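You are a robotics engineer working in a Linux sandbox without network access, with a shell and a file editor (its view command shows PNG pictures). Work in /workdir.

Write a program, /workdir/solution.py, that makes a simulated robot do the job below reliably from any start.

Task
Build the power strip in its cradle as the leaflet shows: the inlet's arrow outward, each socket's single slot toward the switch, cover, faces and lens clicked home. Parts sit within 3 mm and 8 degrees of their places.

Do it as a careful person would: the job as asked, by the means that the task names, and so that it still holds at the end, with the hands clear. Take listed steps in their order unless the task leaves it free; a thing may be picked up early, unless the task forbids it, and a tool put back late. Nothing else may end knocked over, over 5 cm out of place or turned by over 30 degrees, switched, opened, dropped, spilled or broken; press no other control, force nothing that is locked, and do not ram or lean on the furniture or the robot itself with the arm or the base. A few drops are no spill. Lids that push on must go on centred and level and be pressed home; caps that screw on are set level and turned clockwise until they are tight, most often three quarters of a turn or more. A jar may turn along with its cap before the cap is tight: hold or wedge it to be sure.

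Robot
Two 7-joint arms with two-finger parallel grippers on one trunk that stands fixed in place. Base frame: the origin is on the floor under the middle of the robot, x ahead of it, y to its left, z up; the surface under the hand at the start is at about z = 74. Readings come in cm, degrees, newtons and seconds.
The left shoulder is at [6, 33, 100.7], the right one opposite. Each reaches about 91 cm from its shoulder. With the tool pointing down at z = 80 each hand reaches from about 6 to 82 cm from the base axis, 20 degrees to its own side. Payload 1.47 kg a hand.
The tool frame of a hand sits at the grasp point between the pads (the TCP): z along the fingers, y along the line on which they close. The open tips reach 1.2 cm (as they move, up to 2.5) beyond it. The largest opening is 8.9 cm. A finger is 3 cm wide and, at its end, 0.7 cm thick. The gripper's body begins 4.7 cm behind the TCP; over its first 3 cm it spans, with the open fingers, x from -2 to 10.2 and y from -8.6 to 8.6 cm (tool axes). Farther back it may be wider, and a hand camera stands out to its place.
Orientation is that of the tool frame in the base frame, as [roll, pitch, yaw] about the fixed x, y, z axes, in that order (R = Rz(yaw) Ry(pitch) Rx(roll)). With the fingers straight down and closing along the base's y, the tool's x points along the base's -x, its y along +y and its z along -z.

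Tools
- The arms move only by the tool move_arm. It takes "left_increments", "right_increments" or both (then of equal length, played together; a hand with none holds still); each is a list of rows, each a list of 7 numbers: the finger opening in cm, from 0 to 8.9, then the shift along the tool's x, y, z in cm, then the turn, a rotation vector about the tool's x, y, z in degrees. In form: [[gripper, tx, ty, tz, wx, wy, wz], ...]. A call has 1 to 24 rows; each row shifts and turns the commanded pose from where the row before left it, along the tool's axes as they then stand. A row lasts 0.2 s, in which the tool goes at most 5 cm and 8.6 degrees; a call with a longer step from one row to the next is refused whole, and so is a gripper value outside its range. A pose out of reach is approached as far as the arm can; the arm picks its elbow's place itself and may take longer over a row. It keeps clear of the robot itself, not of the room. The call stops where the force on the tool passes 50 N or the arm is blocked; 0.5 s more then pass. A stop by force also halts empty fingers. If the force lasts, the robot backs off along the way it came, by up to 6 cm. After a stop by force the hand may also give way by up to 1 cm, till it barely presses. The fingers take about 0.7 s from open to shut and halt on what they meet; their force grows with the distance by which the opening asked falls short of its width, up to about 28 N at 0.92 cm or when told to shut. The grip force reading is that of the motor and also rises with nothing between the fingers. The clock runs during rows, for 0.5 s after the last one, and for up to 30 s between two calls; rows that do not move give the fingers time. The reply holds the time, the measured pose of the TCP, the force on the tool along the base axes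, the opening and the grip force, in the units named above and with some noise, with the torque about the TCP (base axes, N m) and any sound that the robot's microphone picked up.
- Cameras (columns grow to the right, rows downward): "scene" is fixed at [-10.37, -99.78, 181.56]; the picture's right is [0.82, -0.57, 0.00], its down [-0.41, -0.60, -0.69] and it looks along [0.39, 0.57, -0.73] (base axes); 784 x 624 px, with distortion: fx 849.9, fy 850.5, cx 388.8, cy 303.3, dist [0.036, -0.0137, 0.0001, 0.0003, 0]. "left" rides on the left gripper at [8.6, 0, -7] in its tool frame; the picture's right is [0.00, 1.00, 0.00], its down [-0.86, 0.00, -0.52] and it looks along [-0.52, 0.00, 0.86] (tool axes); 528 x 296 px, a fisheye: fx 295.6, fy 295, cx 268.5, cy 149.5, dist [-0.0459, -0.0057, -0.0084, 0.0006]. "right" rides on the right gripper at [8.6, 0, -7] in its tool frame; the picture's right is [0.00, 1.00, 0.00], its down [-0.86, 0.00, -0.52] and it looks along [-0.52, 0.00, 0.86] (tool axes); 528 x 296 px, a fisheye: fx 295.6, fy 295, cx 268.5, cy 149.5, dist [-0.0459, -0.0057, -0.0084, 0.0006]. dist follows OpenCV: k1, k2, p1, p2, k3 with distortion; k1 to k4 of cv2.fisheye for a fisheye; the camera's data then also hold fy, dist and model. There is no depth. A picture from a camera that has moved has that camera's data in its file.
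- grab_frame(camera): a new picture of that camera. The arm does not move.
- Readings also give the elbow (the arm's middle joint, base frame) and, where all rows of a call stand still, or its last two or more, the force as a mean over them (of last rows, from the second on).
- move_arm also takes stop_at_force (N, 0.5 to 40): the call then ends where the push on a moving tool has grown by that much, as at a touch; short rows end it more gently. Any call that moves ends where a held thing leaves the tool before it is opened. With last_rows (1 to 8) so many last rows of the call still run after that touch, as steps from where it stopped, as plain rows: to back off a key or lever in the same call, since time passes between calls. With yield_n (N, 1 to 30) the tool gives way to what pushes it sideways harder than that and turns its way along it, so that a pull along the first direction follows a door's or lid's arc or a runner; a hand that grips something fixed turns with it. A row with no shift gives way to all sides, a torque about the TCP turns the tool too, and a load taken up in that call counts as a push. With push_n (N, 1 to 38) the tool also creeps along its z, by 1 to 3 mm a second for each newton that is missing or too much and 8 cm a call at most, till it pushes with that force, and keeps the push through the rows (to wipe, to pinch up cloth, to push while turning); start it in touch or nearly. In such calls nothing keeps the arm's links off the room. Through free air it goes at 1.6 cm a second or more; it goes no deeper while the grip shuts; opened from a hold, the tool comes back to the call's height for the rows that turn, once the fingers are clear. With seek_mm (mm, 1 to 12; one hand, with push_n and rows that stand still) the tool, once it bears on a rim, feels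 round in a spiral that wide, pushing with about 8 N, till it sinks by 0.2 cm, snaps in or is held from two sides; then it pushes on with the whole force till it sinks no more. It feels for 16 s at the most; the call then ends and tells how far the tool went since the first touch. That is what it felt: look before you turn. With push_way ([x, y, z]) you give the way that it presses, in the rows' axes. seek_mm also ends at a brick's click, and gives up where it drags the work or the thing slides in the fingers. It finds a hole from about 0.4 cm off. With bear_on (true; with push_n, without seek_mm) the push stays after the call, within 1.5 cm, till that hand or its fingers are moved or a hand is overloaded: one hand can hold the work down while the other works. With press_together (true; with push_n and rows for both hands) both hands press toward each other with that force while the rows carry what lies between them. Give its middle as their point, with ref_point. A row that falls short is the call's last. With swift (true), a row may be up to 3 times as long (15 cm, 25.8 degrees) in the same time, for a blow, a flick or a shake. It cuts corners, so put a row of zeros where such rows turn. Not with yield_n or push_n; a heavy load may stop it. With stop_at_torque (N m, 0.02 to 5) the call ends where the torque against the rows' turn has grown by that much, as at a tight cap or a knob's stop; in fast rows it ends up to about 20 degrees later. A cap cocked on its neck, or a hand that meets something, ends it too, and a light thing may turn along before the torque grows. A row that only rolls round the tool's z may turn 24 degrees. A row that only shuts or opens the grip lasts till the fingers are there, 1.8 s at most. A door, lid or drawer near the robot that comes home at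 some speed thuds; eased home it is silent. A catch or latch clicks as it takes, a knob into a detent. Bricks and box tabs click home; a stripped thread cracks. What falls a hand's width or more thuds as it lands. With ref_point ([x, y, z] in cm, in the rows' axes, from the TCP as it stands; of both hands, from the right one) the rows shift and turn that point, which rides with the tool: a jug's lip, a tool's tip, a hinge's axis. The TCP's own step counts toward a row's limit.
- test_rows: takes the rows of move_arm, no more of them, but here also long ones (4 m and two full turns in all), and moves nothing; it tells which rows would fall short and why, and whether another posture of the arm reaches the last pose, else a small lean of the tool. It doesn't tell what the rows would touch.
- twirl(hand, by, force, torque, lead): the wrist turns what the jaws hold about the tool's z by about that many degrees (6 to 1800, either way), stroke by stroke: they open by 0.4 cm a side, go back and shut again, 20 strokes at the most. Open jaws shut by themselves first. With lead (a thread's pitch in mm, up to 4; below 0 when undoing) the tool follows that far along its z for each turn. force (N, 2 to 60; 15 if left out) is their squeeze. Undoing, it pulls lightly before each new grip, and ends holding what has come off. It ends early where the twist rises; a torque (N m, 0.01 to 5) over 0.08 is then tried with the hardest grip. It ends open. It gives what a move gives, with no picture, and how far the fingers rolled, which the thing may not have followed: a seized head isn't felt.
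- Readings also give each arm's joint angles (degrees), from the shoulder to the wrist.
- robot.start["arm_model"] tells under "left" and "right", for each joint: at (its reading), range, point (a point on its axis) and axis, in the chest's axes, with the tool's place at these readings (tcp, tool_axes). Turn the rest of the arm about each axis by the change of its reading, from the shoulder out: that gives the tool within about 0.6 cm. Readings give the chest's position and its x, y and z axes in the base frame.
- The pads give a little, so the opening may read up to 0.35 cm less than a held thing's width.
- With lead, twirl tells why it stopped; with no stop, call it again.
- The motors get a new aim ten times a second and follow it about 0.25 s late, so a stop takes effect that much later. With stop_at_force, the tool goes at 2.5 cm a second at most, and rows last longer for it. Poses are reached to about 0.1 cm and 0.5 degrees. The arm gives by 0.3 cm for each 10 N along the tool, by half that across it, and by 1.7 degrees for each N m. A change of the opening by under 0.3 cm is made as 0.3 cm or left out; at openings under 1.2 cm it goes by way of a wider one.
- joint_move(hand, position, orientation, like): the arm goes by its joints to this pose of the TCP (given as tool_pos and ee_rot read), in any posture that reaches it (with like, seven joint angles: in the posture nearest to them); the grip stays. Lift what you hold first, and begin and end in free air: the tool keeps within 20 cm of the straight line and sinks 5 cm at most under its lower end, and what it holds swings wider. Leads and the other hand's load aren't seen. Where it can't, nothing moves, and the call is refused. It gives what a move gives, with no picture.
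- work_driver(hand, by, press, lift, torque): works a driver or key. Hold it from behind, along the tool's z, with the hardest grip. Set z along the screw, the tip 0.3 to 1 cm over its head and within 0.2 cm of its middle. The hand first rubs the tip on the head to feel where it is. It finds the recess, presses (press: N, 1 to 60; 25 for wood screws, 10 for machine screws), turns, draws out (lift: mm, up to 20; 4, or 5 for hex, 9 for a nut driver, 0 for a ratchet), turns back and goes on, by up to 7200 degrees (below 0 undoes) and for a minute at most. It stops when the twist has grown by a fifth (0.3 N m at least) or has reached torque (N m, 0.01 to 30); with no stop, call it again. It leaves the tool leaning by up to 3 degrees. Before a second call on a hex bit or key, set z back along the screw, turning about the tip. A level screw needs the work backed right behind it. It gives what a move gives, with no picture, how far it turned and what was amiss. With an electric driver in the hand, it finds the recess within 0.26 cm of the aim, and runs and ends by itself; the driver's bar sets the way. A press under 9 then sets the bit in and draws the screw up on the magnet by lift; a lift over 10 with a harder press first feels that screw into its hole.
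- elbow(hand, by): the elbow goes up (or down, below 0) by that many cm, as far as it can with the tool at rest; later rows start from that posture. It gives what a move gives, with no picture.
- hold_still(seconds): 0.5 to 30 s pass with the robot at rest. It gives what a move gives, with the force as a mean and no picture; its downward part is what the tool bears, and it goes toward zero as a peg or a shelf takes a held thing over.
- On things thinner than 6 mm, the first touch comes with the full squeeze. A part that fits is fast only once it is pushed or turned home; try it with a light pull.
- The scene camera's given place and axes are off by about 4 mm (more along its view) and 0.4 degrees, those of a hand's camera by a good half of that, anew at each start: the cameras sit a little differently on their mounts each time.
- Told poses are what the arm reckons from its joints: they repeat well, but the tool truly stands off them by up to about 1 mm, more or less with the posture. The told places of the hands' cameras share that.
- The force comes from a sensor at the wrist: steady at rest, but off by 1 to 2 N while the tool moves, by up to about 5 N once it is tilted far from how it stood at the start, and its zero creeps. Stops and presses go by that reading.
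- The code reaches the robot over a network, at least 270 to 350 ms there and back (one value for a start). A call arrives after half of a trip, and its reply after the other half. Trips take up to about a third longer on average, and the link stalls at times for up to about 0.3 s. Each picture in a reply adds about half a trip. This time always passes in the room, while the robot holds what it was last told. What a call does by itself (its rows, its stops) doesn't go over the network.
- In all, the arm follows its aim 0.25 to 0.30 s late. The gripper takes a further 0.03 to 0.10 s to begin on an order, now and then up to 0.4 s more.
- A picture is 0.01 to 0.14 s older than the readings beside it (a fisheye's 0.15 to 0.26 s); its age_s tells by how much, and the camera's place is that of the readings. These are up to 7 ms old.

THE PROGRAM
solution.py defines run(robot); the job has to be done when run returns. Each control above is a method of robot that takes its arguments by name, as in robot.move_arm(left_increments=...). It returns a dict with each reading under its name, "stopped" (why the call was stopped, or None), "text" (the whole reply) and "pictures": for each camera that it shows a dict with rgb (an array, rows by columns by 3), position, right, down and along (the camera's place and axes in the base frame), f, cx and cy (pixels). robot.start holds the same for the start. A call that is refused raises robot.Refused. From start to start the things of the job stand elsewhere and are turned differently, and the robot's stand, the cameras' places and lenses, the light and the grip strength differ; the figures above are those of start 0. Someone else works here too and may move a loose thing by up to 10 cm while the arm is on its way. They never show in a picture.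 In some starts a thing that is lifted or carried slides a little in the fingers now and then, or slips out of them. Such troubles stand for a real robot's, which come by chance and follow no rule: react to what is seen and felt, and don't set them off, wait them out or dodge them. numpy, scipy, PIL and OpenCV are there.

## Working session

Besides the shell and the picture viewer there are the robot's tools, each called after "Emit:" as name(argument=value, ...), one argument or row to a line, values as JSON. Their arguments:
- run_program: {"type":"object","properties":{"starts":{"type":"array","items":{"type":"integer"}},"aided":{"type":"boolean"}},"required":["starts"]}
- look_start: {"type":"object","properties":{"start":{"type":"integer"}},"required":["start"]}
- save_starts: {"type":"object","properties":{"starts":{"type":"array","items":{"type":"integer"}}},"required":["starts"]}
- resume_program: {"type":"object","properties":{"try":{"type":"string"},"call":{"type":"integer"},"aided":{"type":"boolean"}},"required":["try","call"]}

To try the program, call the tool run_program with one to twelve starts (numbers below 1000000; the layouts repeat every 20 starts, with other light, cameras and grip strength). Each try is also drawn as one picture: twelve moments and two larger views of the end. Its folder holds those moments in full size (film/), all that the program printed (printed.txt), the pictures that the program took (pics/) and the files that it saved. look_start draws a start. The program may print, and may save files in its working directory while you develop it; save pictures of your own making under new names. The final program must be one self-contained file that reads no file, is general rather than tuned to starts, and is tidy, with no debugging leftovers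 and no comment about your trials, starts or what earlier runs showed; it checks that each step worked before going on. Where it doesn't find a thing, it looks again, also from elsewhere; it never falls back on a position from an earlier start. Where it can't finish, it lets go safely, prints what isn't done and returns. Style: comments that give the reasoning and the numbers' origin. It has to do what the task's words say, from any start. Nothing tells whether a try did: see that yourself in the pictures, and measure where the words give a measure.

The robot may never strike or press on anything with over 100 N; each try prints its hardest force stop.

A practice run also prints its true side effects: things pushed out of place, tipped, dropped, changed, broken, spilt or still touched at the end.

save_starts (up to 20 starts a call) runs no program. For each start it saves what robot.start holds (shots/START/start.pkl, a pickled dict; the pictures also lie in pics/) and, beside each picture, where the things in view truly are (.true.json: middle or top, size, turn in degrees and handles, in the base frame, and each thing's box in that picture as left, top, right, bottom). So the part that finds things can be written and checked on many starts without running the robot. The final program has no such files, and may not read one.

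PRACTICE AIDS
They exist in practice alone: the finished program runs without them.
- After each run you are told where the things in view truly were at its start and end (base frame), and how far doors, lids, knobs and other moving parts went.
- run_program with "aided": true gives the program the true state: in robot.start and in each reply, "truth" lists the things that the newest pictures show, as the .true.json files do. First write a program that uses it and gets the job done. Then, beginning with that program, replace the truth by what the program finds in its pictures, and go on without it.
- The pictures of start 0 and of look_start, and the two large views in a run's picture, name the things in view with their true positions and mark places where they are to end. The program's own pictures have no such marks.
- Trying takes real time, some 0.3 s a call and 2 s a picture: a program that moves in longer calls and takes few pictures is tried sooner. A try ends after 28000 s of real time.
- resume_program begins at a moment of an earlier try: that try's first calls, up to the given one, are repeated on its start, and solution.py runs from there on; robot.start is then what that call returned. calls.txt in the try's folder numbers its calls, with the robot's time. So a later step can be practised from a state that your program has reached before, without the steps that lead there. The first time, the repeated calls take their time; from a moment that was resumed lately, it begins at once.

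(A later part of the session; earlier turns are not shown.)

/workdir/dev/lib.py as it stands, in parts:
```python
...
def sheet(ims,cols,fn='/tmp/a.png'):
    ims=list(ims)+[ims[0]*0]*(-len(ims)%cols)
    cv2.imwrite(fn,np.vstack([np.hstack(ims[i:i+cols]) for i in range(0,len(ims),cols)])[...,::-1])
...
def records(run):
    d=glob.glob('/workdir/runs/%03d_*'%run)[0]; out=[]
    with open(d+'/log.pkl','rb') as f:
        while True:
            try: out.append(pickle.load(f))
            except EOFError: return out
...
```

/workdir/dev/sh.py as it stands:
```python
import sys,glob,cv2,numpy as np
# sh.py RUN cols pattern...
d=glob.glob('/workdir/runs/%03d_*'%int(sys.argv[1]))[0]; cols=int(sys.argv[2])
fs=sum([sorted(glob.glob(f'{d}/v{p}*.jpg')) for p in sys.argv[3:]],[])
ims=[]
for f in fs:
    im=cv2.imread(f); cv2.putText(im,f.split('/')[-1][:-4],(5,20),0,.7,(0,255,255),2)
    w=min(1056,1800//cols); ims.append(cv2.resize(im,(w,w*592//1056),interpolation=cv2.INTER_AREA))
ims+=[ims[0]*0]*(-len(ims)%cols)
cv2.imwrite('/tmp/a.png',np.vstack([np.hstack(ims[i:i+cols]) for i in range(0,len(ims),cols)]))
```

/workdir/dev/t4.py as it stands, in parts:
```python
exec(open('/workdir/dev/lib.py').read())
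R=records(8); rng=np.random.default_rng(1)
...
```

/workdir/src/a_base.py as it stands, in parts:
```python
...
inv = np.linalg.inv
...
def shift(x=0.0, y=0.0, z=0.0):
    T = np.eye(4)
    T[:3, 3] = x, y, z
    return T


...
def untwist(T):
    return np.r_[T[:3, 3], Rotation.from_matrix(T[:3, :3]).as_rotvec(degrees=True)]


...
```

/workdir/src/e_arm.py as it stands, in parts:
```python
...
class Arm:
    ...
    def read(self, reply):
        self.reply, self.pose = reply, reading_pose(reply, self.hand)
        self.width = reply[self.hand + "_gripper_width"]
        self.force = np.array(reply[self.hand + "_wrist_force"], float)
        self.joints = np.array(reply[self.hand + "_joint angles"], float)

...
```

```bash
cd /workdir && sed -n '/PLAN/,$p' runs/009_start0/printed.txt | cut -c1-230 | grep -v '^stopped' | head -150
```

```text
[64] PLAN shell right [ 40.75 -25.09  74.85] yaw -86.93 lean -0.0 5.6 7.4 [ 56.8  -13.43  74.75] True
    .65 r 1  [ 56.48 -26.88  82.3 ] off [ 0.02  0.05 -0.01 -0.08 -0.06  0.1 ] F [-0.3  0.  -0.1] w 7.4 J [ 31. 119.  72.]  
    .66 r 20  [ 40.76 -25.04  87.38] off [ 0.01  0.05  0.1  -0.01  0.1  -0.17] F [-0.5 -0.2  0. ] w 7.4 J [ 41. 148. -93.]  
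[67] close shell [ 40.34 -25.25  74.85] -86.88 0.71
    .68 r 2  [ 40.36 -25.27  82.75] off [ 0.02 -0.02 -0.05 -0.01  0.2   0.08] F [-0.2  0.1  0.2] w 7.4 J [ 44. 151. -90.]  
    .69 r 13 {'stop_at_force': 6.0} [ 40.36 -25.28  76.33] off [ 0.02 -0.03 -0.09 -0.01  0.2   0.08] F [0.3 0.2 0.1] w 7.4 J [ 43. 153. -74.]  
[70] bottom [-0.02 -0.26  0.  ] 0.19 0.58
    .71 r 1  [ 40.31 -25.54  76.49] off [-0.01 -0.04  0.07 -0.28 -0.32 -0.12] F [-0.1  0.2  0.1] w 7.4 J [ 43. 154. -74.]  
    .72 r 1  [ 40.32 -25.49  76.45] off [-0.    0.01  0.03 -0.01  0.1  -0.12] F [-0.1  0.3  0.6] w 7.4 J [ 43. 153. -75.]  
    .73 r 1  [ 40.28 -25.51  76.46] off [-0.04 -0.02  0.01  0.   -0.   -0.  ] F [0.1 0.2 0. ] w 5.6 J [ 43. 153. -75.]  
[73] held 5.6 [-0.01 -0.04 -0.04  0.1   0.    0.12]
    .74 r 3  [ 40.33 -25.51  83.41] off [ 0.05  0.   -0.05  0.09  0.11  0.  ] F [-0.4 -0.1 -1.2] w 5.6 J [ 47. 151. -92.]  
    .75 r 5  [ 56.77 -13.39  83.7 ] off [-0.03  0.05  0.24  0.1  -0.1   0.32] F [ 0.   0.2 -1. ] w 5.6 J [ 43. 108. -52.]  
    .76 r 9 {'stop_at_force': 6.0} [ 56.8  -13.44  79.11] off [-0.    0.   -0.1   0.1  -0.   -0.08] F [-0.1  0.  -1. ] w 5.6 J [ 39. 109. -49.]  
[77] sight [ 0.02  0.   -0.11  0.   -0.03  0.04  0.02 -0.   -0.04] [ 0.66  0.38  0.93 23.83 10.63  4.23  0.76  5.    6.73] [[464, 372], [72, 72]]
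    .78 r 16 {'stop_at_force': 5.0} [ 56.79 -13.43  77.24] off [-0.03  0.03  0.39 -0.03  0.   -0.08] F [0.3 0.1 0. ] w 5.6 J [ 38. 109. -48.] stopped in row 16 (right hand): the force on the tool changed by as much as was asked; t
[78] seat shell [-0.03  0.03  0.14] [-0.03  0.   -0.08] [0.3 0.1 0. ] 0], [0.0, 1.0, 0.0], [0.0, 0.0, 1.0]]
    .79 r 1  [ 56.77 -13.44  77.13] off [-0.02 -0.01 -0.11  0.    0.   -0.  ] F [ 0.1  0.  -0.1] w 6.32 J [ 37. 109. -48.]  
    .80 r 2  [ 56.82 -13.49  81.15] off [ 0.05 -0.05  0.02 -0.    0.   -0.1 ] F [-0.1 -0.1  0. ] w 6.32 J [ 40. 109. -50.]  
    .81 r 1  [ 56.84 -13.48  81.15] off [ 0.02  0.01  0.    0.    0.   -0.  ] F [-0.3  0.1 -0.2] w 8.88 J [ 40. 109. -50.]  
[82] after [ 0.04 -0.02  0.   -0.03 -0.49 -0.25] 0.68
[82] PLAN rail right [ 58.19 -53.83  75.25] yaw 172.95 lean -0.0 0.4 2.2 [ 54.86 -18.56  75.05] True
    .83 r 1  [ 56.76 -13.46  82.25] off [-0.08  0.02 -0.03  0.    0.    0.1 ] F [-0.1  0.1 -0.1] w 2.16 J [ 41. 109. -51.]  
    .84 r 22  [ 60.28 -54.17  87.27] off [-0.09 -0.07 -0.01  0.29 -0.14 -0.25] F [ 0.   0.  -0.2] w 2.16 J [18. 97. -8.]  
[85] close rail [ 58.01 -53.8   75.25] 173.38 0.88
    .86 r 1  [ 60.25 -54.02  83.62] off [ 0.05  0.04  0.08 -0.2   0.02 -0.08] F [-0.2  0.1  0.2] w 2.16 J [17. 99. -7.]  
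    .87 r 12 {'stop_at_force': 6.0} [ 60.2  -54.13  77.74] off [ 0.   -0.07 -0.   -0.19  0.12 -0.08] F [0.1 0.2 0. ] w 2.16 J [ 15. 100.  -6.]  
[88] bottom [-0.06  0.03  0.  ] 0.16 0.86
    .89 r 1  [ 60.1  -53.93  77.62] off [-0.04  0.09 -0.12  0.29 -0.13  0.26] F [ 0.3  0.2 -0.1] w 2.16 J [ 15. 101.  -7.]  
    .90 r 1  [ 60.2  -54.02  77.78] off [ 0.06  0.    0.04 -0.19  0.12  0.26] F [ 0.1  0.1 -0.1] w 2.16 J [ 15. 101.  -7.]  
    .91 r 1  [ 60.21 -54.02  77.79] off [ 0.01  0.    0.01  0.   -0.   -0.  ] F [-0.1  0.2  0. ] w 0.4 J [ 15. 100.  -7.]  
[91] held 0.4 [ 0.07 -0.01 -0.05 -0.2  -0.1  -0.26]
    .92 r 3  [ 60.16 -54.06  84.45] off [-0.05 -0.04  0.06 -0.01 -0.1   0.  ] F [ 0.3 -0.2 -0.9] w 0.4 J [16. 99. -8.]  
    .93 r 21  [ 54.95 -16.27  84.5 ] off [ 0.09  0.02  0.11  0.2  -0.   -0.27] F [-0.1 -0.1 -0.4] w 0.4 J [ 44. 115. -56.]  
    .94 r 9 {'stop_at_force': 6.0} [ 54.94 -16.26  80.34] off [ 0.08  0.03 -0.1   0.3  -0.    0.13] F [-0.3  0.1 -0.4] w 0.4 J [ 41. 116. -53.]  
[95] sight [-0.01  0.   -0.    0.    0.34  0.    0.04  0.02 -0.02] [ 2.73  2.33  4.95 29.96 96.65 17.97  0.54  0.95  6.13] [[42, 39], [88, 88], [346, 275]]
    .96 r 1  [ 54.85 -16.3   80.35] off [-0.05 -0.06  0.01 -0.36 -0.2   0.05] F [-0.2  0.1 -0.6] w 0.4 J [ 40. 116. -52.]  
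    .97 r 1  [ 54.93 -16.2   80.35] off [ 0.03  0.04  0.01 -0.06  0.3   0.15] F [ 0.1  0.  -0.5] w 0.4 J [ 40. 116. -53.]  
    .98 r 15 {'stop_at_force': 5.0} [ 54.88 -16.21  78.47] off [-0.02  0.03  0.3   0.34 -0.   -0.35] F [-0.2  0.6  1.2] w 0.4 J [ 39. 116. -51.] stopped in row 15 (right hand): the force on the tool changed by as much as was asked
[98] seat rail [-0.02  0.03  0.05] [ 0.34 -0.   -0.35] [-0.2  0.6  1.2] 0], [0.0, 1.0, 0.0], [0.0, 0.0, 1.0]]
    .99 r 1  [ 54.87 -16.21  78.47] off [-0.01  0.    0.   -0.3  -0.4   0.  ] F [0.  0.1 0. ] w 1.08 J [ 38. 117. -51.]  
    .100 r 2  [ 54.99 -16.31  82.5 ] off [ 0.12 -0.1   0.03  0.    0.2  -0.1 ] F [0.1 0.3 0.1] w 1.08 J [ 42. 116. -54.]  
    .101 r 1  [ 54.96 -16.19  82.48] off [-0.03  0.12 -0.02 -0.1   0.2   0.2 ] F [-0.1  0.  -0.2] w 8.84 J [ 42. 115. -54.]  
[102] after [-0.03  0.    0.   -0.01  0.16 -0.32] 0.89
[102] PLAN rail right [ 58.76 -49.65  75.25] yaw 173.27 lean -0.0 0.4 2.2 [ 58.66 -18.57  75.05] True
    .103 r 20  [ 60.91 -49.93  87.25] off [-0.04 -0.02 -0.07 -0.   -0.    0.03] F [ 0.2  0.4 -0.3] w 2.16 J [19. 99. -4.]  
[104] close rail [ 58.68 -50.04  75.25] 173.41 0.95
    .105 r 1  [ 60.96 -50.33  83.68] off [ 0.1  -0.04  0.14 -0.11 -0.09 -0.11] F [-0.2 -0.1  0. ] w 2.16 J [ 18. 101.  -3.]  
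    .106 r 12 {'stop_at_force': 6.0} [ 60.71 -50.27  77.69] off [-0.15  0.02 -0.05 -0.11 -0.09 -0.11] F [-0.1 -0.1  0.2] w 2.16 J [ 16. 103.  -2.]  
[107] bottom [0.   0.02 0.  ] -0.08 0.84
    .108 r 1  [ 60.89 -50.22  77.69] off [ 0.03  0.05 -0.05  0.13  0.29  0.47] F [-0.5  0.3 -0.3] w 2.16 J [ 16. 102.  -3.]  
    .109 r 1  [ 60.9  -50.35  77.8 ] off [ 0.04 -0.08  0.06  0.25 -0.43 -0.22] F [0.3 0.  0. ] w 2.16 J [ 16. 103.  -2.]  
    .110 r 1  [ 60.83 -50.25  77.78] off [-0.03  0.02  0.04 -0.05  0.41  0.17] F [-0.6  0.3  0. ] w 2.16 J [ 16. 102.  -2.]  
    .111 r 1  [ 60.86 -50.21  77.79] off [ 0.03  0.04  0.01  0.1  -0.01 -0.  ] F [-0.1  0.3 -0.2] w 0.4 J [ 16. 102.  -2.]  
[111] held 0.4 [-0.01 -0.06 -0.05 -0.   -0.4  -0.17]
    .112 r 3  [ 60.81 -50.25  84.43] off [-0.05 -0.04  0.04 -0.1   0.01  0.  ] F [ 0.   0.1 -0.4] w 0.4 J [ 17. 100.  -4.]  
    .113 r 20  [ 58.84 -16.38  84.34] off [ 0.18 -0.   -0.05 -0.   -0.1  -0.37] F [ 0.   0.1 -0.4] w 0.4 J [ 40. 106. -56.]  
    .114 r 8 {'stop_at_force': 6.0} [ 58.69 -16.35  80.37] off [ 0.03  0.03 -0.07 -0.   -0.    0.03] F [-0.1  0.1 -0.4] w 0.4 J [ 38. 107. -54.]  
[115] sight [-0.13 -0.01  0.   -0.    0.02  0.06  0.   -0.05  0.  ] [  5.61   2.45   4.96  29.95 122.61  17.98   0.44   0.91   5.32] [[42, 31], [90, 90], [326, 235], [129, 102]]
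    .116 r 1  [ 58.63 -16.31  80.39] off [-0.04 -0.01  0.02  0.02 -0.1  -0.03] F [-0.1  0.  -0.4] w 0.4 J [ 38. 107. -54.]  
    .117 r 15 {'stop_at_force': 5.0} [ 58.69 -16.32  78.83] off [ 0.02 -0.02  0.64 -0.48 -0.1   0.07] F [-0.1  0.2  1.2] w 0.4 J [ 36. 107. -53.] stopped in row 14 (right hand): the force on the tool changed by as much as was aske
[117] seat rail [ 0.02 -0.02  0.39] [-0.48 -0.1   0.07] [-0.1  0.2  1.2] 0, 1.0, -0.0001], [0.0, 0.0001, 1.0]]
    .118 r 1  [ 58.61 -16.36  78.76] off [-0.08 -0.04 -0.07  0.7   0.2  -0.1 ] F [-0.3 -0.3 -0.2] w 1.08 J [ 36. 107. -54.]  
    .119 r 2  [ 58.65 -16.36  82.84] off [ 0.04  0.    0.08 -0.   -0.1   0.  ] F [-0.4  0.1 -0.3] w 1.08 J [ 39. 106. -56.]  
    .120 r 1  [ 58.64 -16.34  82.79] off [-0.01  0.02 -0.05 -0.2   0.1   0.1 ] F [-0.4 -0.1 -0.2] w 8.88 J [ 39. 106. -56.]  
[121] after [-0.01  0.04  0.   -0.01  0.12  0.14] 0.86
[121] PLAN inlet left [61.84 34.02 75.5 ] yaw 169.69 lean -0.0 2.2 4.0 [56.8   0.75 75.05] True
    .122 r 22  [ 33.07 -50.07 106.07] off [ 0.08 -0.05  0.07 -0.02 -0.22  0.3 ] F [0.  0.  0.3] w 8.88 J [ 18. 130. -11.]  
[123] swing right [-31.4 -31.3  -0.6 130.4  -0.3  80.8   0.5] None
    .124 l 10  [61.83 34.04 82.38] off [-0.01  0.02  0.1   0.    0.    0.11] F [ 0.   0.2 -0.1] w 3.96 J [  8. 106.  -8.]  
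[125] close inlet [61.45 33.93 75.5 ] 77.85 0.87
    .126 l 1  [61.78 34.04 83.41] off [-0.05  0.   -0.03  0.02  0.1   0.  ] F [-0.3  0.2 -0.4] w 3.96 J [  8. 106.  -8.]  
    .127 l 1  [61.5  33.87 83.49] off [ 0.05 -0.06  0.05 -0.   -0.   -0.05] F [0.  0.1 0. ] w 3.96 J [  9. 106. -10.]  
    .128 l 11 {'stop_at_force': 6.0} [61.42 33.97 78.11] off [-0.03  0.04 -0.03  0.02  0.1  -0.05] F [-0.2  0.2  0. ] w 3.96 J [  8. 108.  -9.]  
[129] bottom [ 0.03 -0.01 -0.  ] 0.28 0.73
    .130 l 1  [61.41 33.97 78.05] off [-0.01  0.   -0.06 -0.02 -0.1  -0.  ] F [-0.1  0.1  0.1] w 2.2 J [  8. 108.  -9.]  
[130] held 2.2 [-0.07 -0.04  0.09 -0.   -0.    0.33]
    .131 l 3  [61.38 33.91 85.08] off [-0.03 -0.06  0.03 -0.08  0.12  0.  ] F [ 0.   0.2 -0.5] w 2.2 J [  9. 106. -10.]  
    .132 l 24  [56.89  0.8  85.04] off [ 0.02  0.06 -0.01 -0.   -0.2  -0.17] F [-0.1  0.   0. ] w 2.2 J [  42.   92. -130.]  
    .133 l 8 {'stop_at_force': 6.0} [56.92  0.72 81.13] off [ 0.05 -0.02  0.03 -0.   -0.2  -0.07] F [ 0.   0.1 -0.2] w 2.2 J [  40.   93. -129.]  
[134] sight [-0.18  0.03  0.05 -0.02  0.46  0.03  0.09  0.08  0.1 ] [ 2.85  1.24  3.42 26.67 36.71 28.03  0.65  0.59  3.28] [[105, 105], [361, 263], [613, 447], [101, 96], [101, 41]]
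    .135 l 1  [56.65  0.76 81.12] off [-0.11 -0.04 -0.01  0.02  0.16 -0.19] F [ 0.2  0.1 -0.1] w 2.2 J [  40.   94. -128.]  
    .136 l 1  [56.79  0.81 81.12] off [ 0.03  0.01 -0.01  0.02  0.26  0.41] F [ 0.1  0.1 -0.2] w 2.2 J [  40.   93. -128.]  
    .137 l 1  [56.78  0.82 81.15] off [ 0.02  0.02  0.02  0.12 -0.54 -0.19] F [ 0.   0.1 -0.1] w 2.2 J [  40.   94. -128.]  
    .138 l 16 {'stop_at_force': 5.0} [56.86  0.83 79.16] off [ 0.1   0.03  0.26 -0.18 -0.04 -0.1 ] F [-1.   1.   3.8] w 2.2 J [  39.   94. -128.]  
[138] seat inlet [0.1  0.03 0.01] [-0.18 -0.04 -0.1 ] [-1.   1.   3.8] lbow: [-3.22, -27.41, 128.4]
left joints allow a turn about the tool's z of: [60.0, -350.0]
chest position: [-0.02, -0.02, 100.7]
chest axes: [[1.0, 0.0, 0.0001], [0.0, 1.0, 0.0], [-0.0001, 0.0, 1.0]]
    .139 l 1  [56.85  0.84 79.16] off [-0.01  0.01  0.   -0.1  -0.1  -0.  ] F [0.  0.1 0.2] w 2.88 J [  39.   94. -128.]  
    .140 l 2  [56.83  0.76 82.92] off [-0.02 -0.08 -0.24  0.2   0.3   0.4 ] F [0.1 0.1 0. ] w 2.88 J [  41.   93. -129.]  
    .141 l 1  [56.83  0.76 82.88] off [ 0.    0.   -0.04  0.   -0.    0.  ] F [0.3 0.1 0.1] w 8.84 J [  41.   92. -129.]  
[142] after [-0.09  0.11  0.   -1.23  0.01  0.01] 0.77
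[142] PLAN switch left [53.22 10.11 76.2 ] yaw 79.68 lean -0.0 2.6 4.4 [56.79 -3.25 75.05] True
    .143 l 10  [53.33 10.09 82.34] off [ 0.11 -0.02  0.02  0.1  -0.02 -0.38] F [-0.2 -0.1  0.1] w 4.4 J [ 29. 114. -64.]  
[144] close switch [52.74 10.   76.2 ] 79.62 0.87
    .145 l 1  [53.27 10.13 83.38] off [-0.06  0.04 -0.02 -0.02 -0.1  -0.  ] F [-0.1  0.  -0.1] w 4.4 J [ 29. 114. -64.]  
    .146 l 1  [52.72  9.94 83.33] off [-0.02 -0.06 -0.07  0.1  -0.02  0.18] F [0.1 0.  0. ] w 4.4 J [ 29. 115. -64.]  
    .147 l 10 {'stop_at_force': 6.0} [52.79 10.01 78.78] off [ 0.05  0.01  0.05 -0.36  0.27  0.08] F [-0.1  0.   0.2] w 4.4 J [ 27. 116. -62.]  
[148] bottom [0.   0.03 0.  ] -0.65 0.82
    .149 l 1  [52.66 10.12 78.64] off [-0.08  0.09 -0.09  0.29 -0.06  0.03] F [0.  0.  0.2] w 4.4 J [ 27. 116. -62.]  
    .150 l 1  [52.77  9.98 78.81] off [ 0.03 -0.05  0.08 -0.2   0.04  0.13] F [-0.1 -0.1  0. ] w 4.4 J [ 27. 116. -62.]  
    .151 l 1  [52.76  9.96 78.81] off [-0.01 -0.02  0.   -0.    0.   -0.  ] F [0.  0.  0.1] w 2.6 J [ 27. 116. -62.]  
[151] held 2.6 [ 0.06 -0.03 -0.08  0.    0.2  -0.13]
    .152 l 3  [52.77  9.99 85.81] off [ 0.01  0.03 -0.    0.02  0.1  -0.  ] F [ 0.2  0.3 -0.3] w 2.6 J [ 31. 114. -66.]  
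    .153 l 24  [56.03 -0.5  85.79] off [ 0.04  0.06 -0.02 -0.    0.   -0.46] F [-0.2 -0.1  0. ] w 2.6 J [ 5. 92. 87.]  
    .154 l 6  [56.76 -3.15 85.81] off [-0.03  0.04 -0.   -0.2  -0.2  -0.07] F [ 0.1 -0.1 -0.1] w 2.6 J [ -2.  85. 125.]  
    .155 l 8 {'stop_at_force': 6.0} [56.73 -3.32 81.9 ] off [-0.06 -0.13  0.04 -0.2  -0.2  -0.17] F [-0.3  0.   0. ] w 2.6 J [ -2.  87. 124.]  
[156] sight [-0.02  0.05 -0.    0.11 -0.56 -0.    0.06  0.06  0.01] [ 2.42  0.71  2.91 18.64 25.87 26.46  0.42  0.56  3.88] [[168, 161], [241, 226], [312, 223], [47, 31], [38, 22], [124, 65]]
    .157 l 1  [56.87 -3.09 81.91] off [ 0.08  0.05  0.01  0.25  0.11 -0.18] F [ 0.  -0.1 -0.3] w 2.6 J [ -2.  86. 125.]  
    .158 l 1  [56.71 -3.13 81.9 ] off [-0.08  0.01  0.    0.24  0.11  0.32] F [ 0.1  0.1 -0.1] w 2.6 J [ -2.  86. 125.]  
    .159 l 1  [56.82 -3.17 81.9 ] off [ 0.03 -0.03  0.   -0.06 -0.29 -0.18] F [-0.1  0.  -0.3] w 2.6 J [ -2.  87. 125.]  
    .160 l 16 {'stop_at_force': 5.0} [56.84 -3.19 80.53] off [ 0.05 -0.05  0.92 -0.15  0.41 -0.17] F [ 0.1 -0.2  0.1] w 2.6 J [ -2.  86. 124.] stopped in row 13 (left hand): the force on the tool changed by as much as was asked; t
[160] seat switch [ 0.05 -0.05  0.67] [-0.15  0.41 -0.17] [ 0.1 -0.2  0.1] .0], [0.0, 1.0, 0.0], [0.0, 0.0, 1.0]]
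    .161 l 1  [56.84 -3.19 80.53] off [0.  0.  0.  0.  0.1 0. ] F [-0.2 -0.1  0. ] w 3.28 J [ -2.  86. 124.]  
    .162 l 2  [56.83 -3.16 84.57] off [-0.01  0.03  0.04 -0.   -0.1  -0.  ] F [ 0.1  0.  -0.3] w 3.28 J [ -2.  85. 124.]  
    .163 l 1  [56.84 -3.16 84.53] off [ 0.01  0.   -0.04  0.   -0.    0.  ] F [ 0.2  0.  -0.2] w 8.84 J [ -2.  85. 124.]  
[164] after [ 0.21 -0.09  0.   -3.12  1.72 -0.65] 0.49
[164] PLAN resistor left [68.4  30.17 74.5 ] yaw -123.47 lean -0.0 1.0 2.8 [56.78 -6.65 75.75] True
    .165 l 11  [68.21 30.21 82.38] off [-0.19  0.04  0.06  0.09 -0.42  0.37] F [ 0.  -0.3  0. ] w 2.84 J [-2. 88. 58.]  
[166] close resistor [67.96 30.   74.5 ] 146.59 0.81
    .167 l 1  [68.25 30.3  83.51] off [ 0.04  0.09 -0.03 -0.    0.    0.  ] F [-0.1  0.  -0.3] w 2.84 J [-2. 87. 58.]  
    .168 l 1  [67.94 29.96 83.53] off [-0.02 -0.04  0.01 -0.06  0.28 -0.19] F [ 0.   0.1 -0.2] w 2.84 J [-2. 87. 58.]  
    .169 l 14 {'stop_at_force': 6.0} [67.99 29.97 76.72] off [ 0.03 -0.03 -0.   -0.06  0.28 -0.19] F [ 0.1 -0.1  0. ] w 2.84 J [-2. 89. 58.]  
[170] bottom [ 0.02  0.   -0.  ] -0.03 0.71
    .171 l 1  [67.98 29.97 76.73] off [-0.01  0.    0.01 -0.   -0.   -0.  ] F [ 0.  -0.1  0. ] w 1.0 J [-2. 89. 58.]  
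[171] held 1.0 [-0.03  0.02 -0.01  0.2  -0.2   0.16]
    .172 l 3  [67.94 29.93 83.65] off [-0.04 -0.04 -0.08 -0.   -0.   -0.  ] F [-0.2 -0.2 -0.1] w 1.0 J [-3. 87. 58.]  
    .173 l 24  [59.55  2.44 83.54] off [-0.04 -0.05 -0.17  0.12 -0.19  0.36] F [-0.1  0.1 -0.2] w 1.0 J [ 34.  88. -76.]  
    .174 l 8  [56.9  -6.63 83.58] off [ 0.09  0.02 -0.15  0.2  -0.3   0.23] F [ 0.3  0.2 -0.5] w 1.0 J [  42.   77. -124.]  
    .175 l 7 {'stop_at_force': 6.0} [56.77 -6.7  80.63] off [-0.04 -0.05  0.15  0.1  -0.2  -0.17] F [ 0.   0.1 -0.1] w 1.0 J [  41.   79. -123.]  
[176] sight [-0.06  0.03 -0.    0.    0.28  0.01  0.11  0.12  0.12] [  4.67   4.05   4.82  30.   128.53  29.91   0.35   0.5    2.19] [[15, 9], [429, 261], [621, 470], [165, 156], [134, 38], [185, 149], [195, 79]]
    .177 l 1  [56.87 -6.56 80.61] off [ 0.02  0.   -0.02 -0.3   0.38  0.2 ] F [ 0.  -0.2 -0.3] w 1.0 J [  42.   79. -123.]  
    .178 l 1  [56.89 -6.53 80.6 ] off [ 0.04  0.03 -0.03  0.2   0.08  0.2 ] F [ 0.  -0.2 -0.1] w 1.0 J [  41.   79. -123.]  
    .179 l 16 {'stop_at_force': 5.0} [56.91 -6.51 78.79] off [ 0.06  0.05  0.56 -0.1  -0.32 -0.3 ] F [-0.4 -0.3  0.5] w 1.0 J [  40.   80. -123.] stopped in row 16 (left hand): the force on the tool changed by as much as was asked
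[179] seat resistor [0.06 0.05 0.31] [-0.1  -0.32 -0.3 ] [-0.4 -0.3  0.5] .0], [0.0, 1.0, 0.0], [0.0, 0.0, 1.0]]
    .180 l 1  [56.91 -6.51 78.78] off [ 0.    0.   -0.01  0.   -0.   -0.  ] F [-0.2 -0.2  0.1] w 1.68 J [  40.   80. -123.]  
    .181 l 2  [56.86 -6.48 82.74] off [-0.05  0.03 -0.04  0.   -0.   -0.  ] F [ 0.1 -0.1 -0.3] w 1.68 J [  42.   79. -124.]  
    .182 l 1  [56.89 -6.49 82.74] off [ 0.03 -0.01  0.    0.   -0.   -0.  ] F [0. 0. 0.] w 8.88 J [  42.   79. -124.]  
[183] after [-0.17  0.14  0.   -3.34  0.47 -0.27] 0.65
    .184 l 24  [42.45 27.3  96.78] off [-0.1  -0.09  0.08  0.06 -0.19  0.19] F [-0.3  0.  -0.1] w 8.88 J [ 33. 136. -68.]  
    .185 l 16  [ 32.93  49.92 106.2 ] off [-0.06 -0.06  0.2  -0.19  0.12  0.2 ] F [ 0.1  0.  -0.1] w 8.88 J [ 20. 130. -11.]  
[186] swing left [-31.5 -31.4  -0.4 130.5  -0.3  80.8   0.5] None
real time 368 cpu 13
```

```bash
cd /workdir && python3 dev/sh.py 9 3 '*sight' '*after' && ls runs/009_start0
```

```text
calls.txt
film
film.png
log.pkl
pics
printed.txt
solution.py
v007_note.jpg
v009_note.jpg
v013_note.jpg
v015_note.jpg
v017_note.jpg
v019_note.jpg
v043_cal.jpg
v064_cal.jpg
v067_close.jpg
v067_note.jpg
v070_bottom.jpg
v077_sight.jpg
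v082_after.jpg
v085_close.jpg
v085_note.jpg
v088_bottom.jpg
v095_sight.jpg
v102_after.jpg
v104_close.jpg
v104_note.jpg
v107_bottom.jpg
v115_sight.jpg
v121_after.jpg
v125_close.jpg
v125_note.jpg
v129_bottom.jpg
v134_sight.jpg
v142_after.jpg
v144_close.jpg
v144_note.jpg
v148_bottom.jpg
v156_sight.jpg
v164_after.jpg
v166_close.jpg
v166_note.jpg
v170_bottom.jpg
v176_sight.jpg
v183_after.jpg
```

View /tmp/a.png

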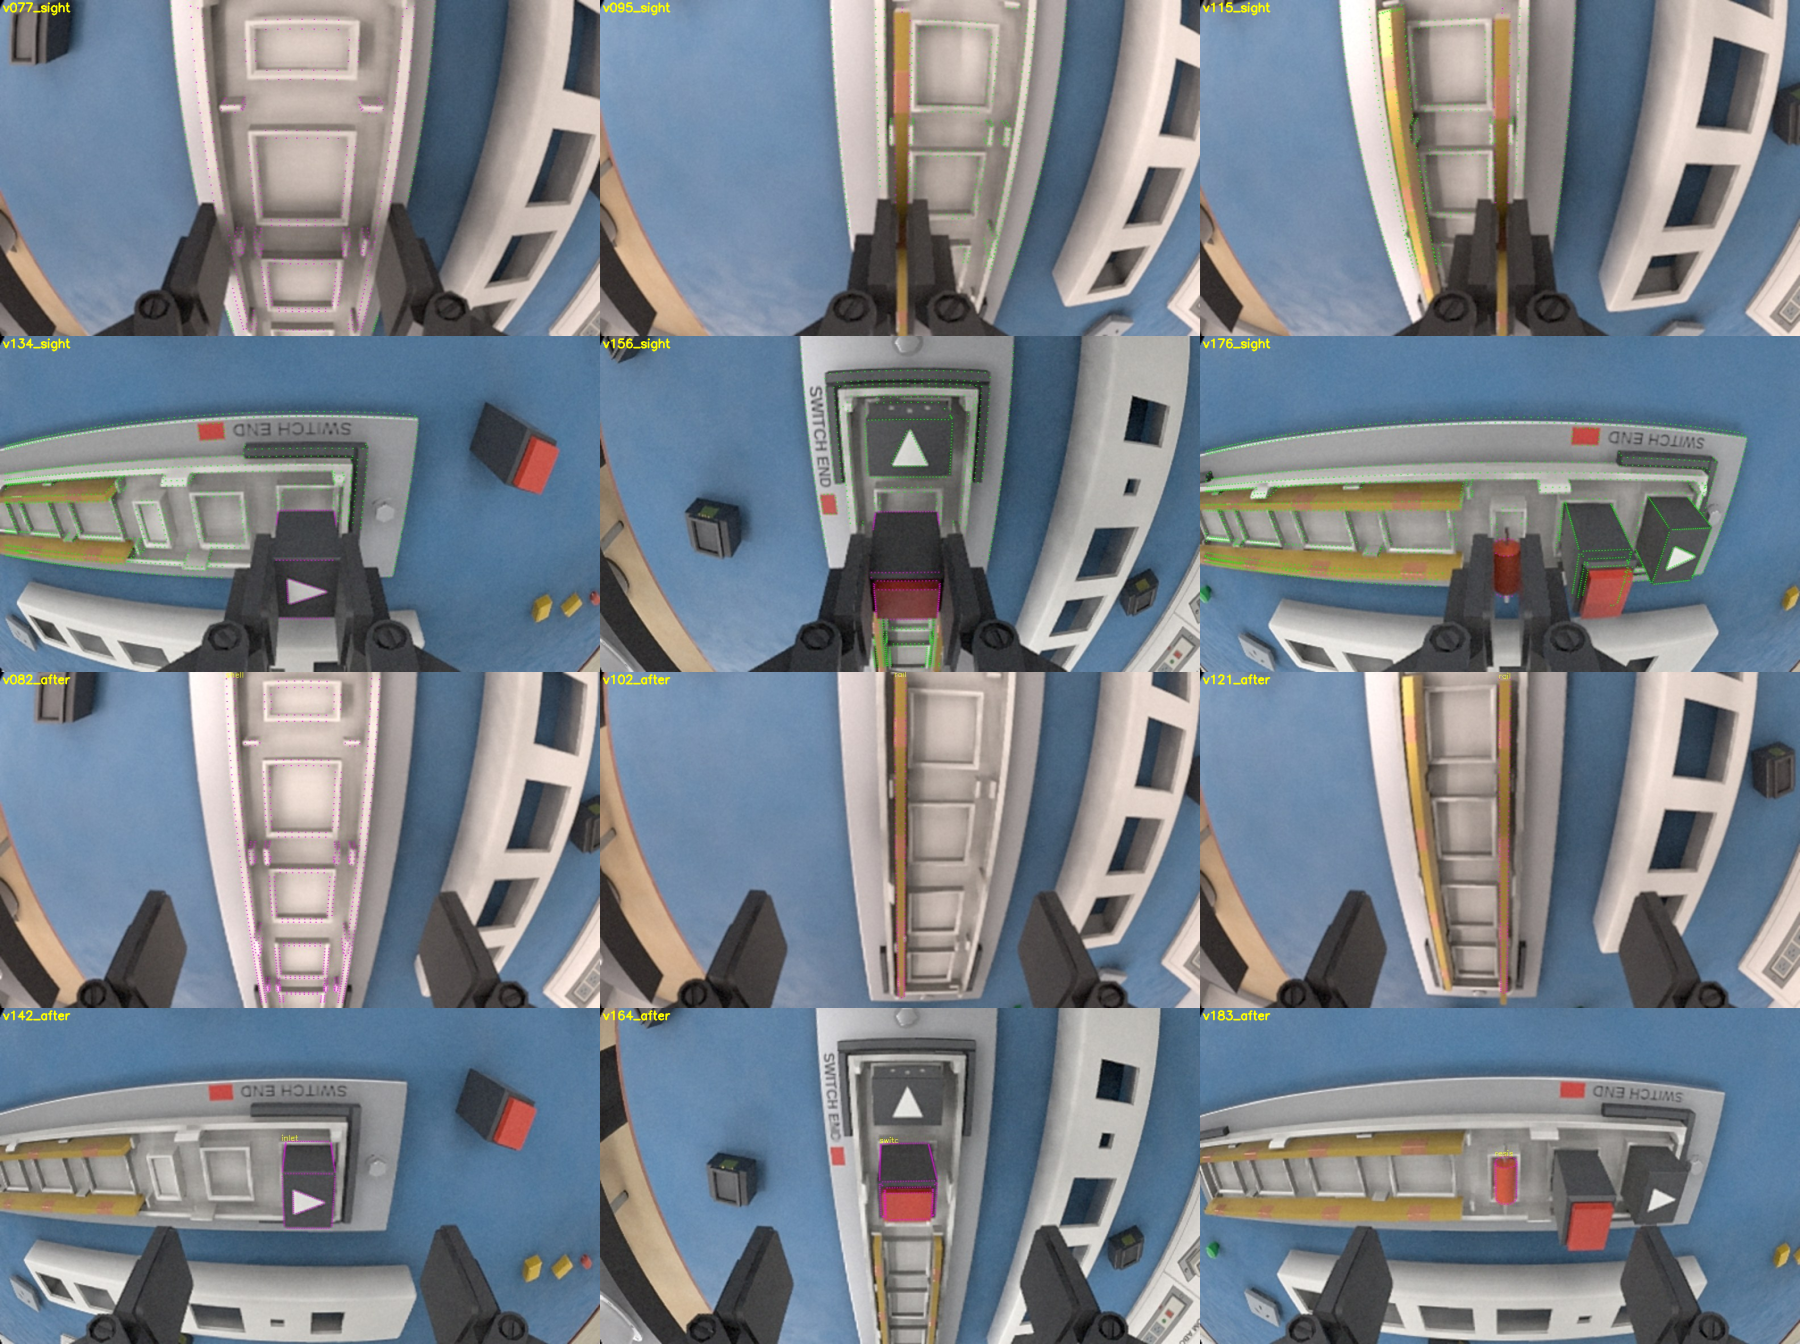

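```bash
cd /workdir && cat > dev/z.py <<'E'
# z.py RUN call x0 y0 x1 y1 [call ...] : zoomed raw crops
exec(open('/workdir/dev/lib.py').read())
a=list(map(int,sys.argv[1:])); R=records(a[0]); ims=[]
for i in range(1,len(a),5):
    c,x0,y0,x1,y1=a[i:i+5]; r=[r for r in R if r['call']==c][0]
    im=cv2.imdecode(r['pic']['png'],1)[y0:y1,x0:x1]
    s=min(880/im.shape[1],640/im.shape[0]); im=cv2.resize(im,None,fx=s,fy=s,interpolation=cv2.INTER_CUBIC)
    o=np.zeros((640,880,3),np.uint8); o[:im.shape[0],:im.shape[1]]=im[:640,:880]; cv2.putText(o,str(c),(5,20),0,.7,(255,255,0),2); ims.append(o)
sheet(ims,2)
E
python3 dev/z.py 9 77 180 0 370 138 142 100 70 330 200 183 210 100 400 230 95 220 0 400 180
```

```text
(no output)
```

View /tmp/a.png

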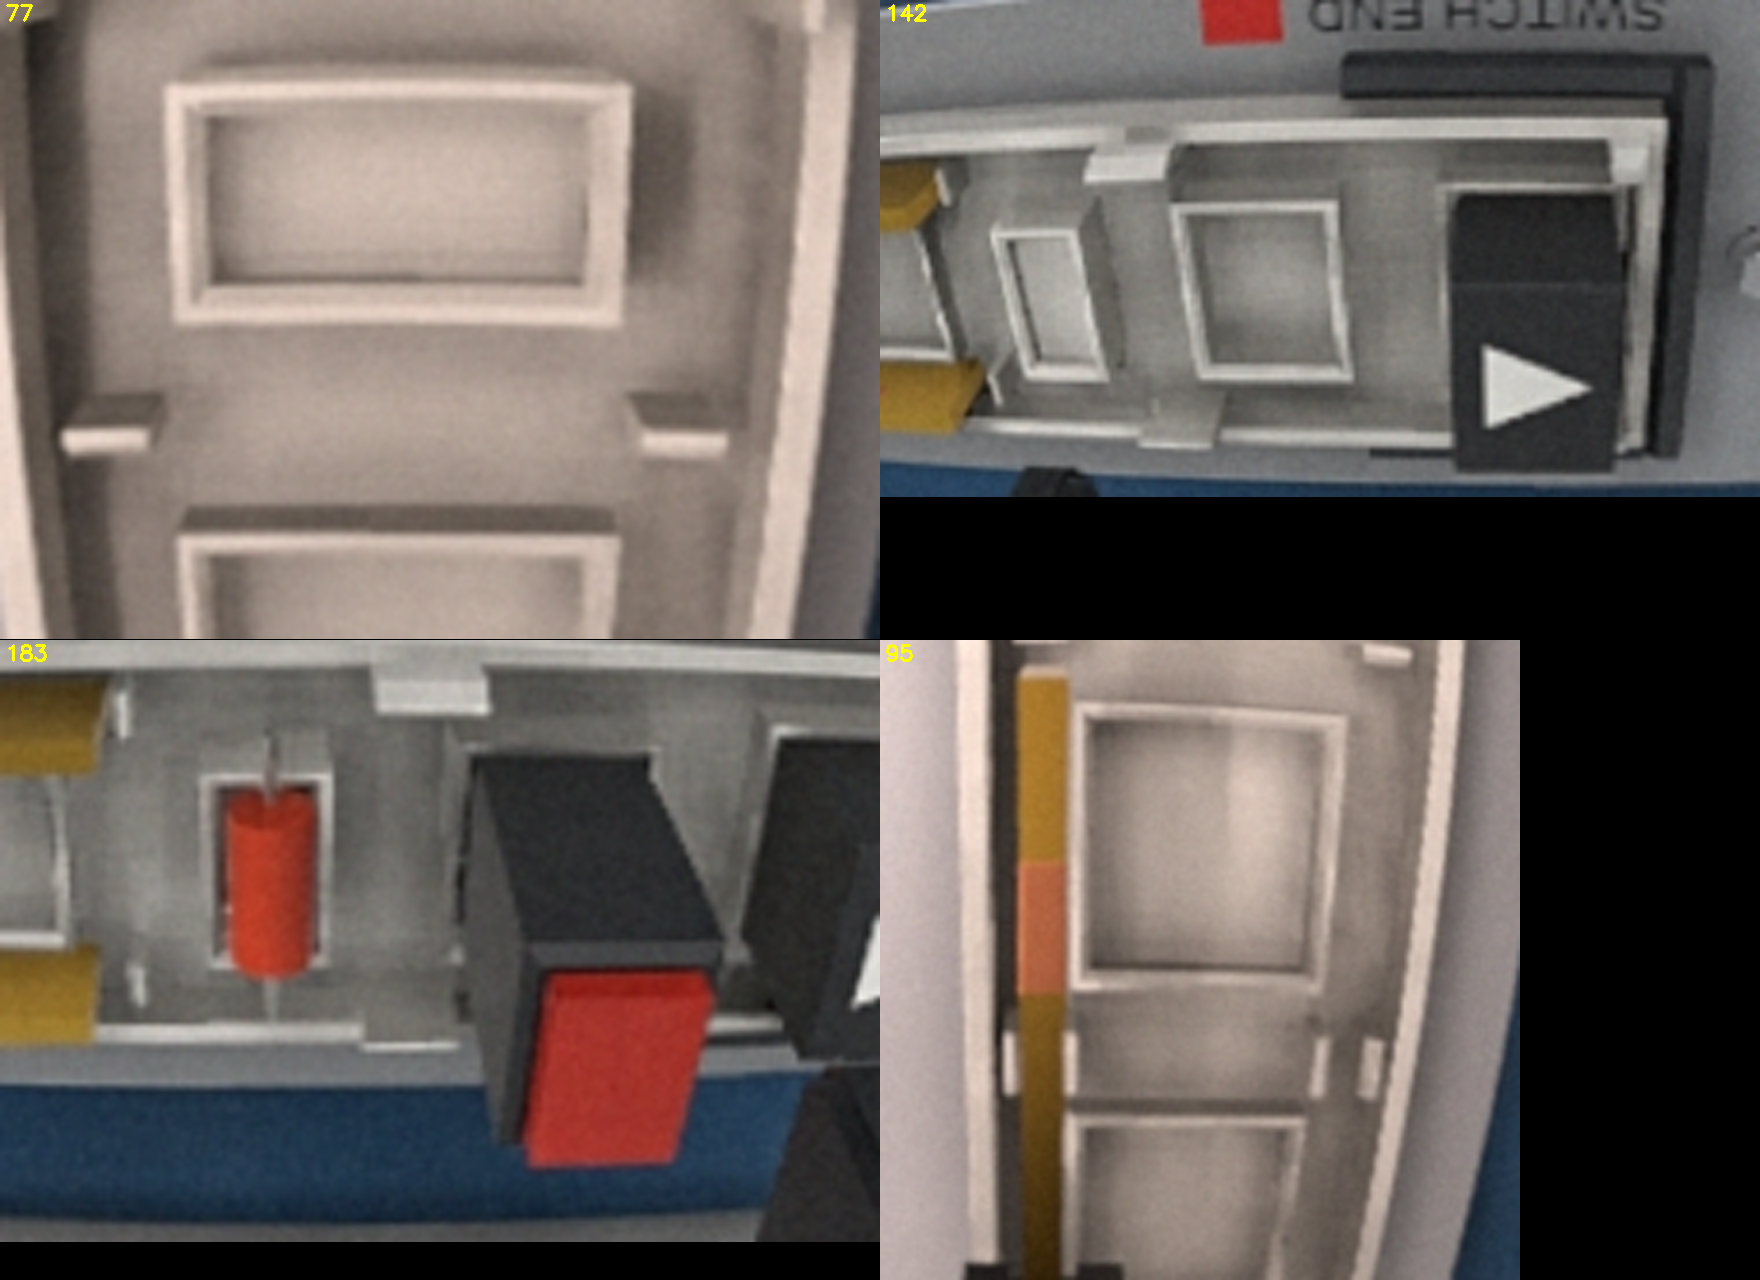

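```bash
cd /workdir && sed -n '158,163p' runs/009_start0/calls.txt | cut -c1-200; cat > solution.py <<'E'
import numpy as np
def show(tag,r,h='left'):
    print(tag, r['time_s'], r[h+'_tool_pos'], r[h+'_ee_rot'], r[h+'_wrist_force'], r[h+'_wrist_torque'], r[h+'_gripper_width'], r['stopped'])
    print('   ', {k:v for k,v in r.items() if not k.startswith(('left','right','chest')) and k not in('text','pictures','time_s','stopped')})
def run(robot):
    show('start',robot.start)
    r=robot.move_arm(left_increments=[[1.4,0,0,0,0,0,0]]*6, push_n=10); show('push',r); print(r['text'])
    r=robot.move_arm(left_increments=[[1.4,0,0,0,0,0,0]]*3, push_n=12, seek_mm=3); show('seek',r); print(r['text'])
    robot.grab_frame(camera='left')
    r=robot.move_arm(left_increments=[[3.4,0,0,0,0,0,0]]); show('open',r)
    r=robot.move_arm(left_increments=[[3.4,0,0,-2,0,0,0]]*2); show('up',r)
E
```

```text
158 311.4 s move_arm
159 312.5 s move_arm
160 316.0 s move_arm
161 317.2 s move_arm
162 318.5 s move_arm
163 319.9 s move_arm
```

Emit:
resume_program(
  try="009_start0",
  call=160,
)

```text
start 0: the program ran to its end; ended at 339 s after 5 calls; force stops 0; side effects: none; picture: runs/010_start0/film.png
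truly, at the start (base frame, cm): lower shell middle [40.3, -25.5, 74.9], turned -87.0 degrees; contact rail middle [58.4, -50.0, 75.2], turned -7.0 degrees; contact rail middle [57.9, -53.8, 75.2], turned -7.0 degrees; mains inlet middle [61.4, 33.9, 75.5], turned 78.0 degrees; rocker switch middle [52.7, 10.0, 76.2], turned -101.0 degrees; sleeved resistor middle [67.9, 30.0, 74.5], turned 147.0 degrees; contact block middle [42.5, 17.1, 75.0], turned 23.0 degrees; safety shutter middle [48.5, 39.6, 74.6], turned -105.0 degrees; contact block middle [45.3, -4.8, 75.0], turned 168.0 degrees; safety shutter middle [67.7, 25.3, 74.6], turned 52.0 degrees; contact block middle [75.3, -11.7, 75.0], turned 23.0 degrees; safety shutter middle [43.1, 24.2, 74.6], turned 93.0 degrees; contact block middle [41.3, 8.3, 75.0], turned -60.0 degrees; safety shutter middle [66.9, 20.4, 74.6], turned -70.0 degrees; strip cover middle [67.7, -8.0, 75.5], turned -91.0 degrees; socket face middle [74.0, -33.1, 74.7], turned -24.0 degrees
truly, at the end (base frame, cm): lower shell middle [56.8, -13.4, 75.7], turned -90.0 degrees; contact rail middle [58.7, -18.8, 76.4], turned 90.0 degrees; contact rail middle [54.9, -18.5, 75.9], turned 90.0 degrees; mains inlet middle [56.7, 0.8, 76.6], turned -90.0 degrees; rocker switch middle [56.6, -3.3, 77.4], turned 90.0 degrees; sleeved resistor middle [67.9, 30.0, 74.5], turned 147.0 degrees; contact block middle [42.5, 17.1, 75.0], turned 23.0 degrees; safety shutter middle [48.5, 39.6, 74.6], turned -105.0 degrees; contact block middle [45.3, -4.8, 75.0], turned 168.0 degrees; contact block middle [75.3, -11.7, 75.0], turned 23.0 degrees; safety shutter middle [43.1, 24.2, 74.6], turned 93.0 degrees; contact block middle [41.3, 8.3, 75.0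], turned -60.0 degrees; strip cover middle [67.7, -8.0, 75.5], turned -91.0 degrees; socket face middle [74.0, -33.1, 74.7], turned -24.0 degrees; socket face middle [55.1, -37.9, 74.7], turned 1.0 degrees; socket face middle [48.1, -66.3, 74.7], turned 133.0 degrees
8996, -0.431, -0.0701], [0.4321, 0.9018, 0.0016], [0.0007, 0.0014, -1.0]], 'slides': [False, False, False, False, False, False, False], 'tcp': [43.65, -33.72, 5.82], 'tool_axes': [[-1.0, 0.0003, -0.0007], [0.0003, 1.0, 0.0014], [0.0007, 0.0014, -1.0]]}}}
push 318.0 [56.92, -3.25, 80.22] [-179.8, -0.6, 89.7] [-2.8, 1.8, 10.0] [0.11, 0.11, 0.01] 2.6 None
    {}
time_s: 318.0
left_tool_pos: [56.92, -3.25, 80.22]
left_ee_rot: [-179.8, -0.6, 89.7]
left_wrist_force: [-2.8, 1.8, 10.0]
left_mean force: [-1.97, 1.15, 7.26]
left_wrist_torque: [0.11, 0.11, 0.01]
left_gripper_width: 2.6
left_grip_force: 27.8
left_joint angles: [37.2, 40.9, -2.2, 86.2, 1.4, 53.4, 124.4]
left_elbow: [24.59, 19.19, 119.4]
right_tool_pos: [32.95, -49.99, 106.02]
right_ee_rot: [180.0, -0.1, -32.3]
right_wrist_force: [-0.3, 0.1, 0.0]
right_mean force: [-0.29, 0.08, -0.03]
right_wrist_torque: [-0.01, -0.05, 0.0]
right_gripper_width: 8.88
right_grip_force: 0.0
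right_joint angles: [-31.5, -31.4, -0.6, 130.5, -0.3, 80.8, 0.4]
right_elbow: [-3.2, -27.39, 128.4]
left joints allow a turn about the tool's z of: [330.0, -70.0]
chest position: [-0.03, -0.01, 100.7]
chest axes: [[1.0, 0.0, 0.0002], [0.0, 1.0, -0.0001], [-0.0002, 0.0001, 1.0]]
seek 335.1 [56.52, -3.26, 79.96] [176.3, -0.5, 90.2] [7.6, 1.6, 5.1] [0.07, -0.19, -0.02] 2.6 None
    {'the left tool went since the first touch': [-0.41, 0.0, -0.24]}
time_s: 335.1
left_tool_pos: [56.52, -3.26, 79.96]
left_ee_rot: [176.3, -0.5, 90.2]
left_wrist_force: [7.6, 1.6, 5.1]
left_mean force: [-0.14, 0.46, 7.85]
left_wrist_torque: [0.07, -0.19, -0.02]
left_gripper_width: 2.6
left_grip_force: 28.3
left_joint angles: [39.8, 38.4, -4.2, 91.9, 0.0, 47.2, 126.8]
left_elbow: [23.4, 19.0, 120.41]
right_tool_pos: [32.98, -50.0, 106.01]
right_ee_rot: [180.0, -0.1, -32.3]
right_wrist_force: [-0.3, 0.0, -0.1]
right_mean force: [-0.28, 0.04, -0.07]
right_wrist_torque: [0.01, -0.06, 0.01]
right_gripper_width: 8.88
right_grip_force: 0.0
right_joint angles: [-31.5, -31.4, -0.6, 130.5, -0.3, 80.8, 0.4]
right_elbow: [-3.2, -27.39, 128.4]
left joints allow a turn about the tool's z of: [330.0, -80.0]
the left tool went since the first touch: [-0.41, 0.0, -0.24]
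chest position: [0.0, -0.02, 100.7]
chest axes: [[1.0, 0.0, -0.0001], [0.0, 1.0, 0.0], [0.0001, 0.0, 1.0]]
open 337.2 [56.51, -3.26, 79.96] [176.4, -0.5, 90.1] [0.0, 0.0, -0.1] [0.0, 0.01, 0.0] 3.4 None
    {}
up 338.5 [55.54, -3.49, 83.32] [177.4, -0.6, 90.0] [-0.1, -0.2, -0.2] [0.03, -0.01, 0.0] 3.4 None
    {}
```

```bash
cd /workdir && cat src/a_base.py > solution.py && cat >> solution.py <<'E'
np.set_printoptions(precision=2, suppress=True, linewidth=220)
def pose(r,h='left'):
    T = shift(*r[h + "_tool_pos"]); T[:3, :3] = Rotation.from_euler("xyz", r[h + "_ee_rot"], degrees=True).as_matrix(); return T
def run(robot):
    S=dict(cmd=pose(robot.start))
    def go(tag,Ts,**o):
        rows=[]
        for T in Ts: rows.append([1.4]+[float(v) for v in untwist(inv(S['cmd'])@T)]); S['cmd']=T
        r=robot.move_arm(left_increments=rows,**o); P=pose(r)
        print(tag,(S['cmd']-T0)[:3,3],'err',(P-S['cmd'])[:3,3],untwist(P@inv(S['cmd']))[3:],r['left_joint angles'],r['time_s'])
        return r
    T0=S['cmd'].copy(); rng=np.random.default_rng(0)
    for i in range(3): go('still',[S['cmd']])
    for i in range(8): go('x.03',[shift(.03)@S['cmd']])
    for i in range(8): go('-x.03',[shift(-.03)@S['cmd']])
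    for i in range(8): go('y.03',[shift(0,.03)@S['cmd']])
    for i in range(8): go('-y.03',[shift(0,-.03)@S['cmd']])
    for i in range(4): go('tiny',[shift(0,0,.001*(-1)**i)@S['cmd']])
    for i in range(6):
        go('up',[shift(0,0,1)@T0]); go('down',[T0])
    for i in range(4):
        go('up',[shift(0,0,1)@T0]); go('down slow',[shift(0,0,1-k/8)@T0 for k in range(1,9)]+[T0]*3)
    for i in range(4):
        go('up',[shift(0,0,1)@T0]); go('down saf',[shift(0,0,1-k/4)@T0 for k in range(1,5)],stop_at_force=5)
    go('up',[shift(0,0,2)@T0])
    for i in range(8): go('down.25',[shift(0,0,-.25)@S['cmd']])
    go('up',[shift(0,0,2)@T0])
    for i in range(6):
        go('aside',[shift(*rng.normal(size=2),2)@T0]); go('back',[shift(0,0,1)@T0,T0]); go('still',[T0]*3)
E
```

```text
(no output)
```

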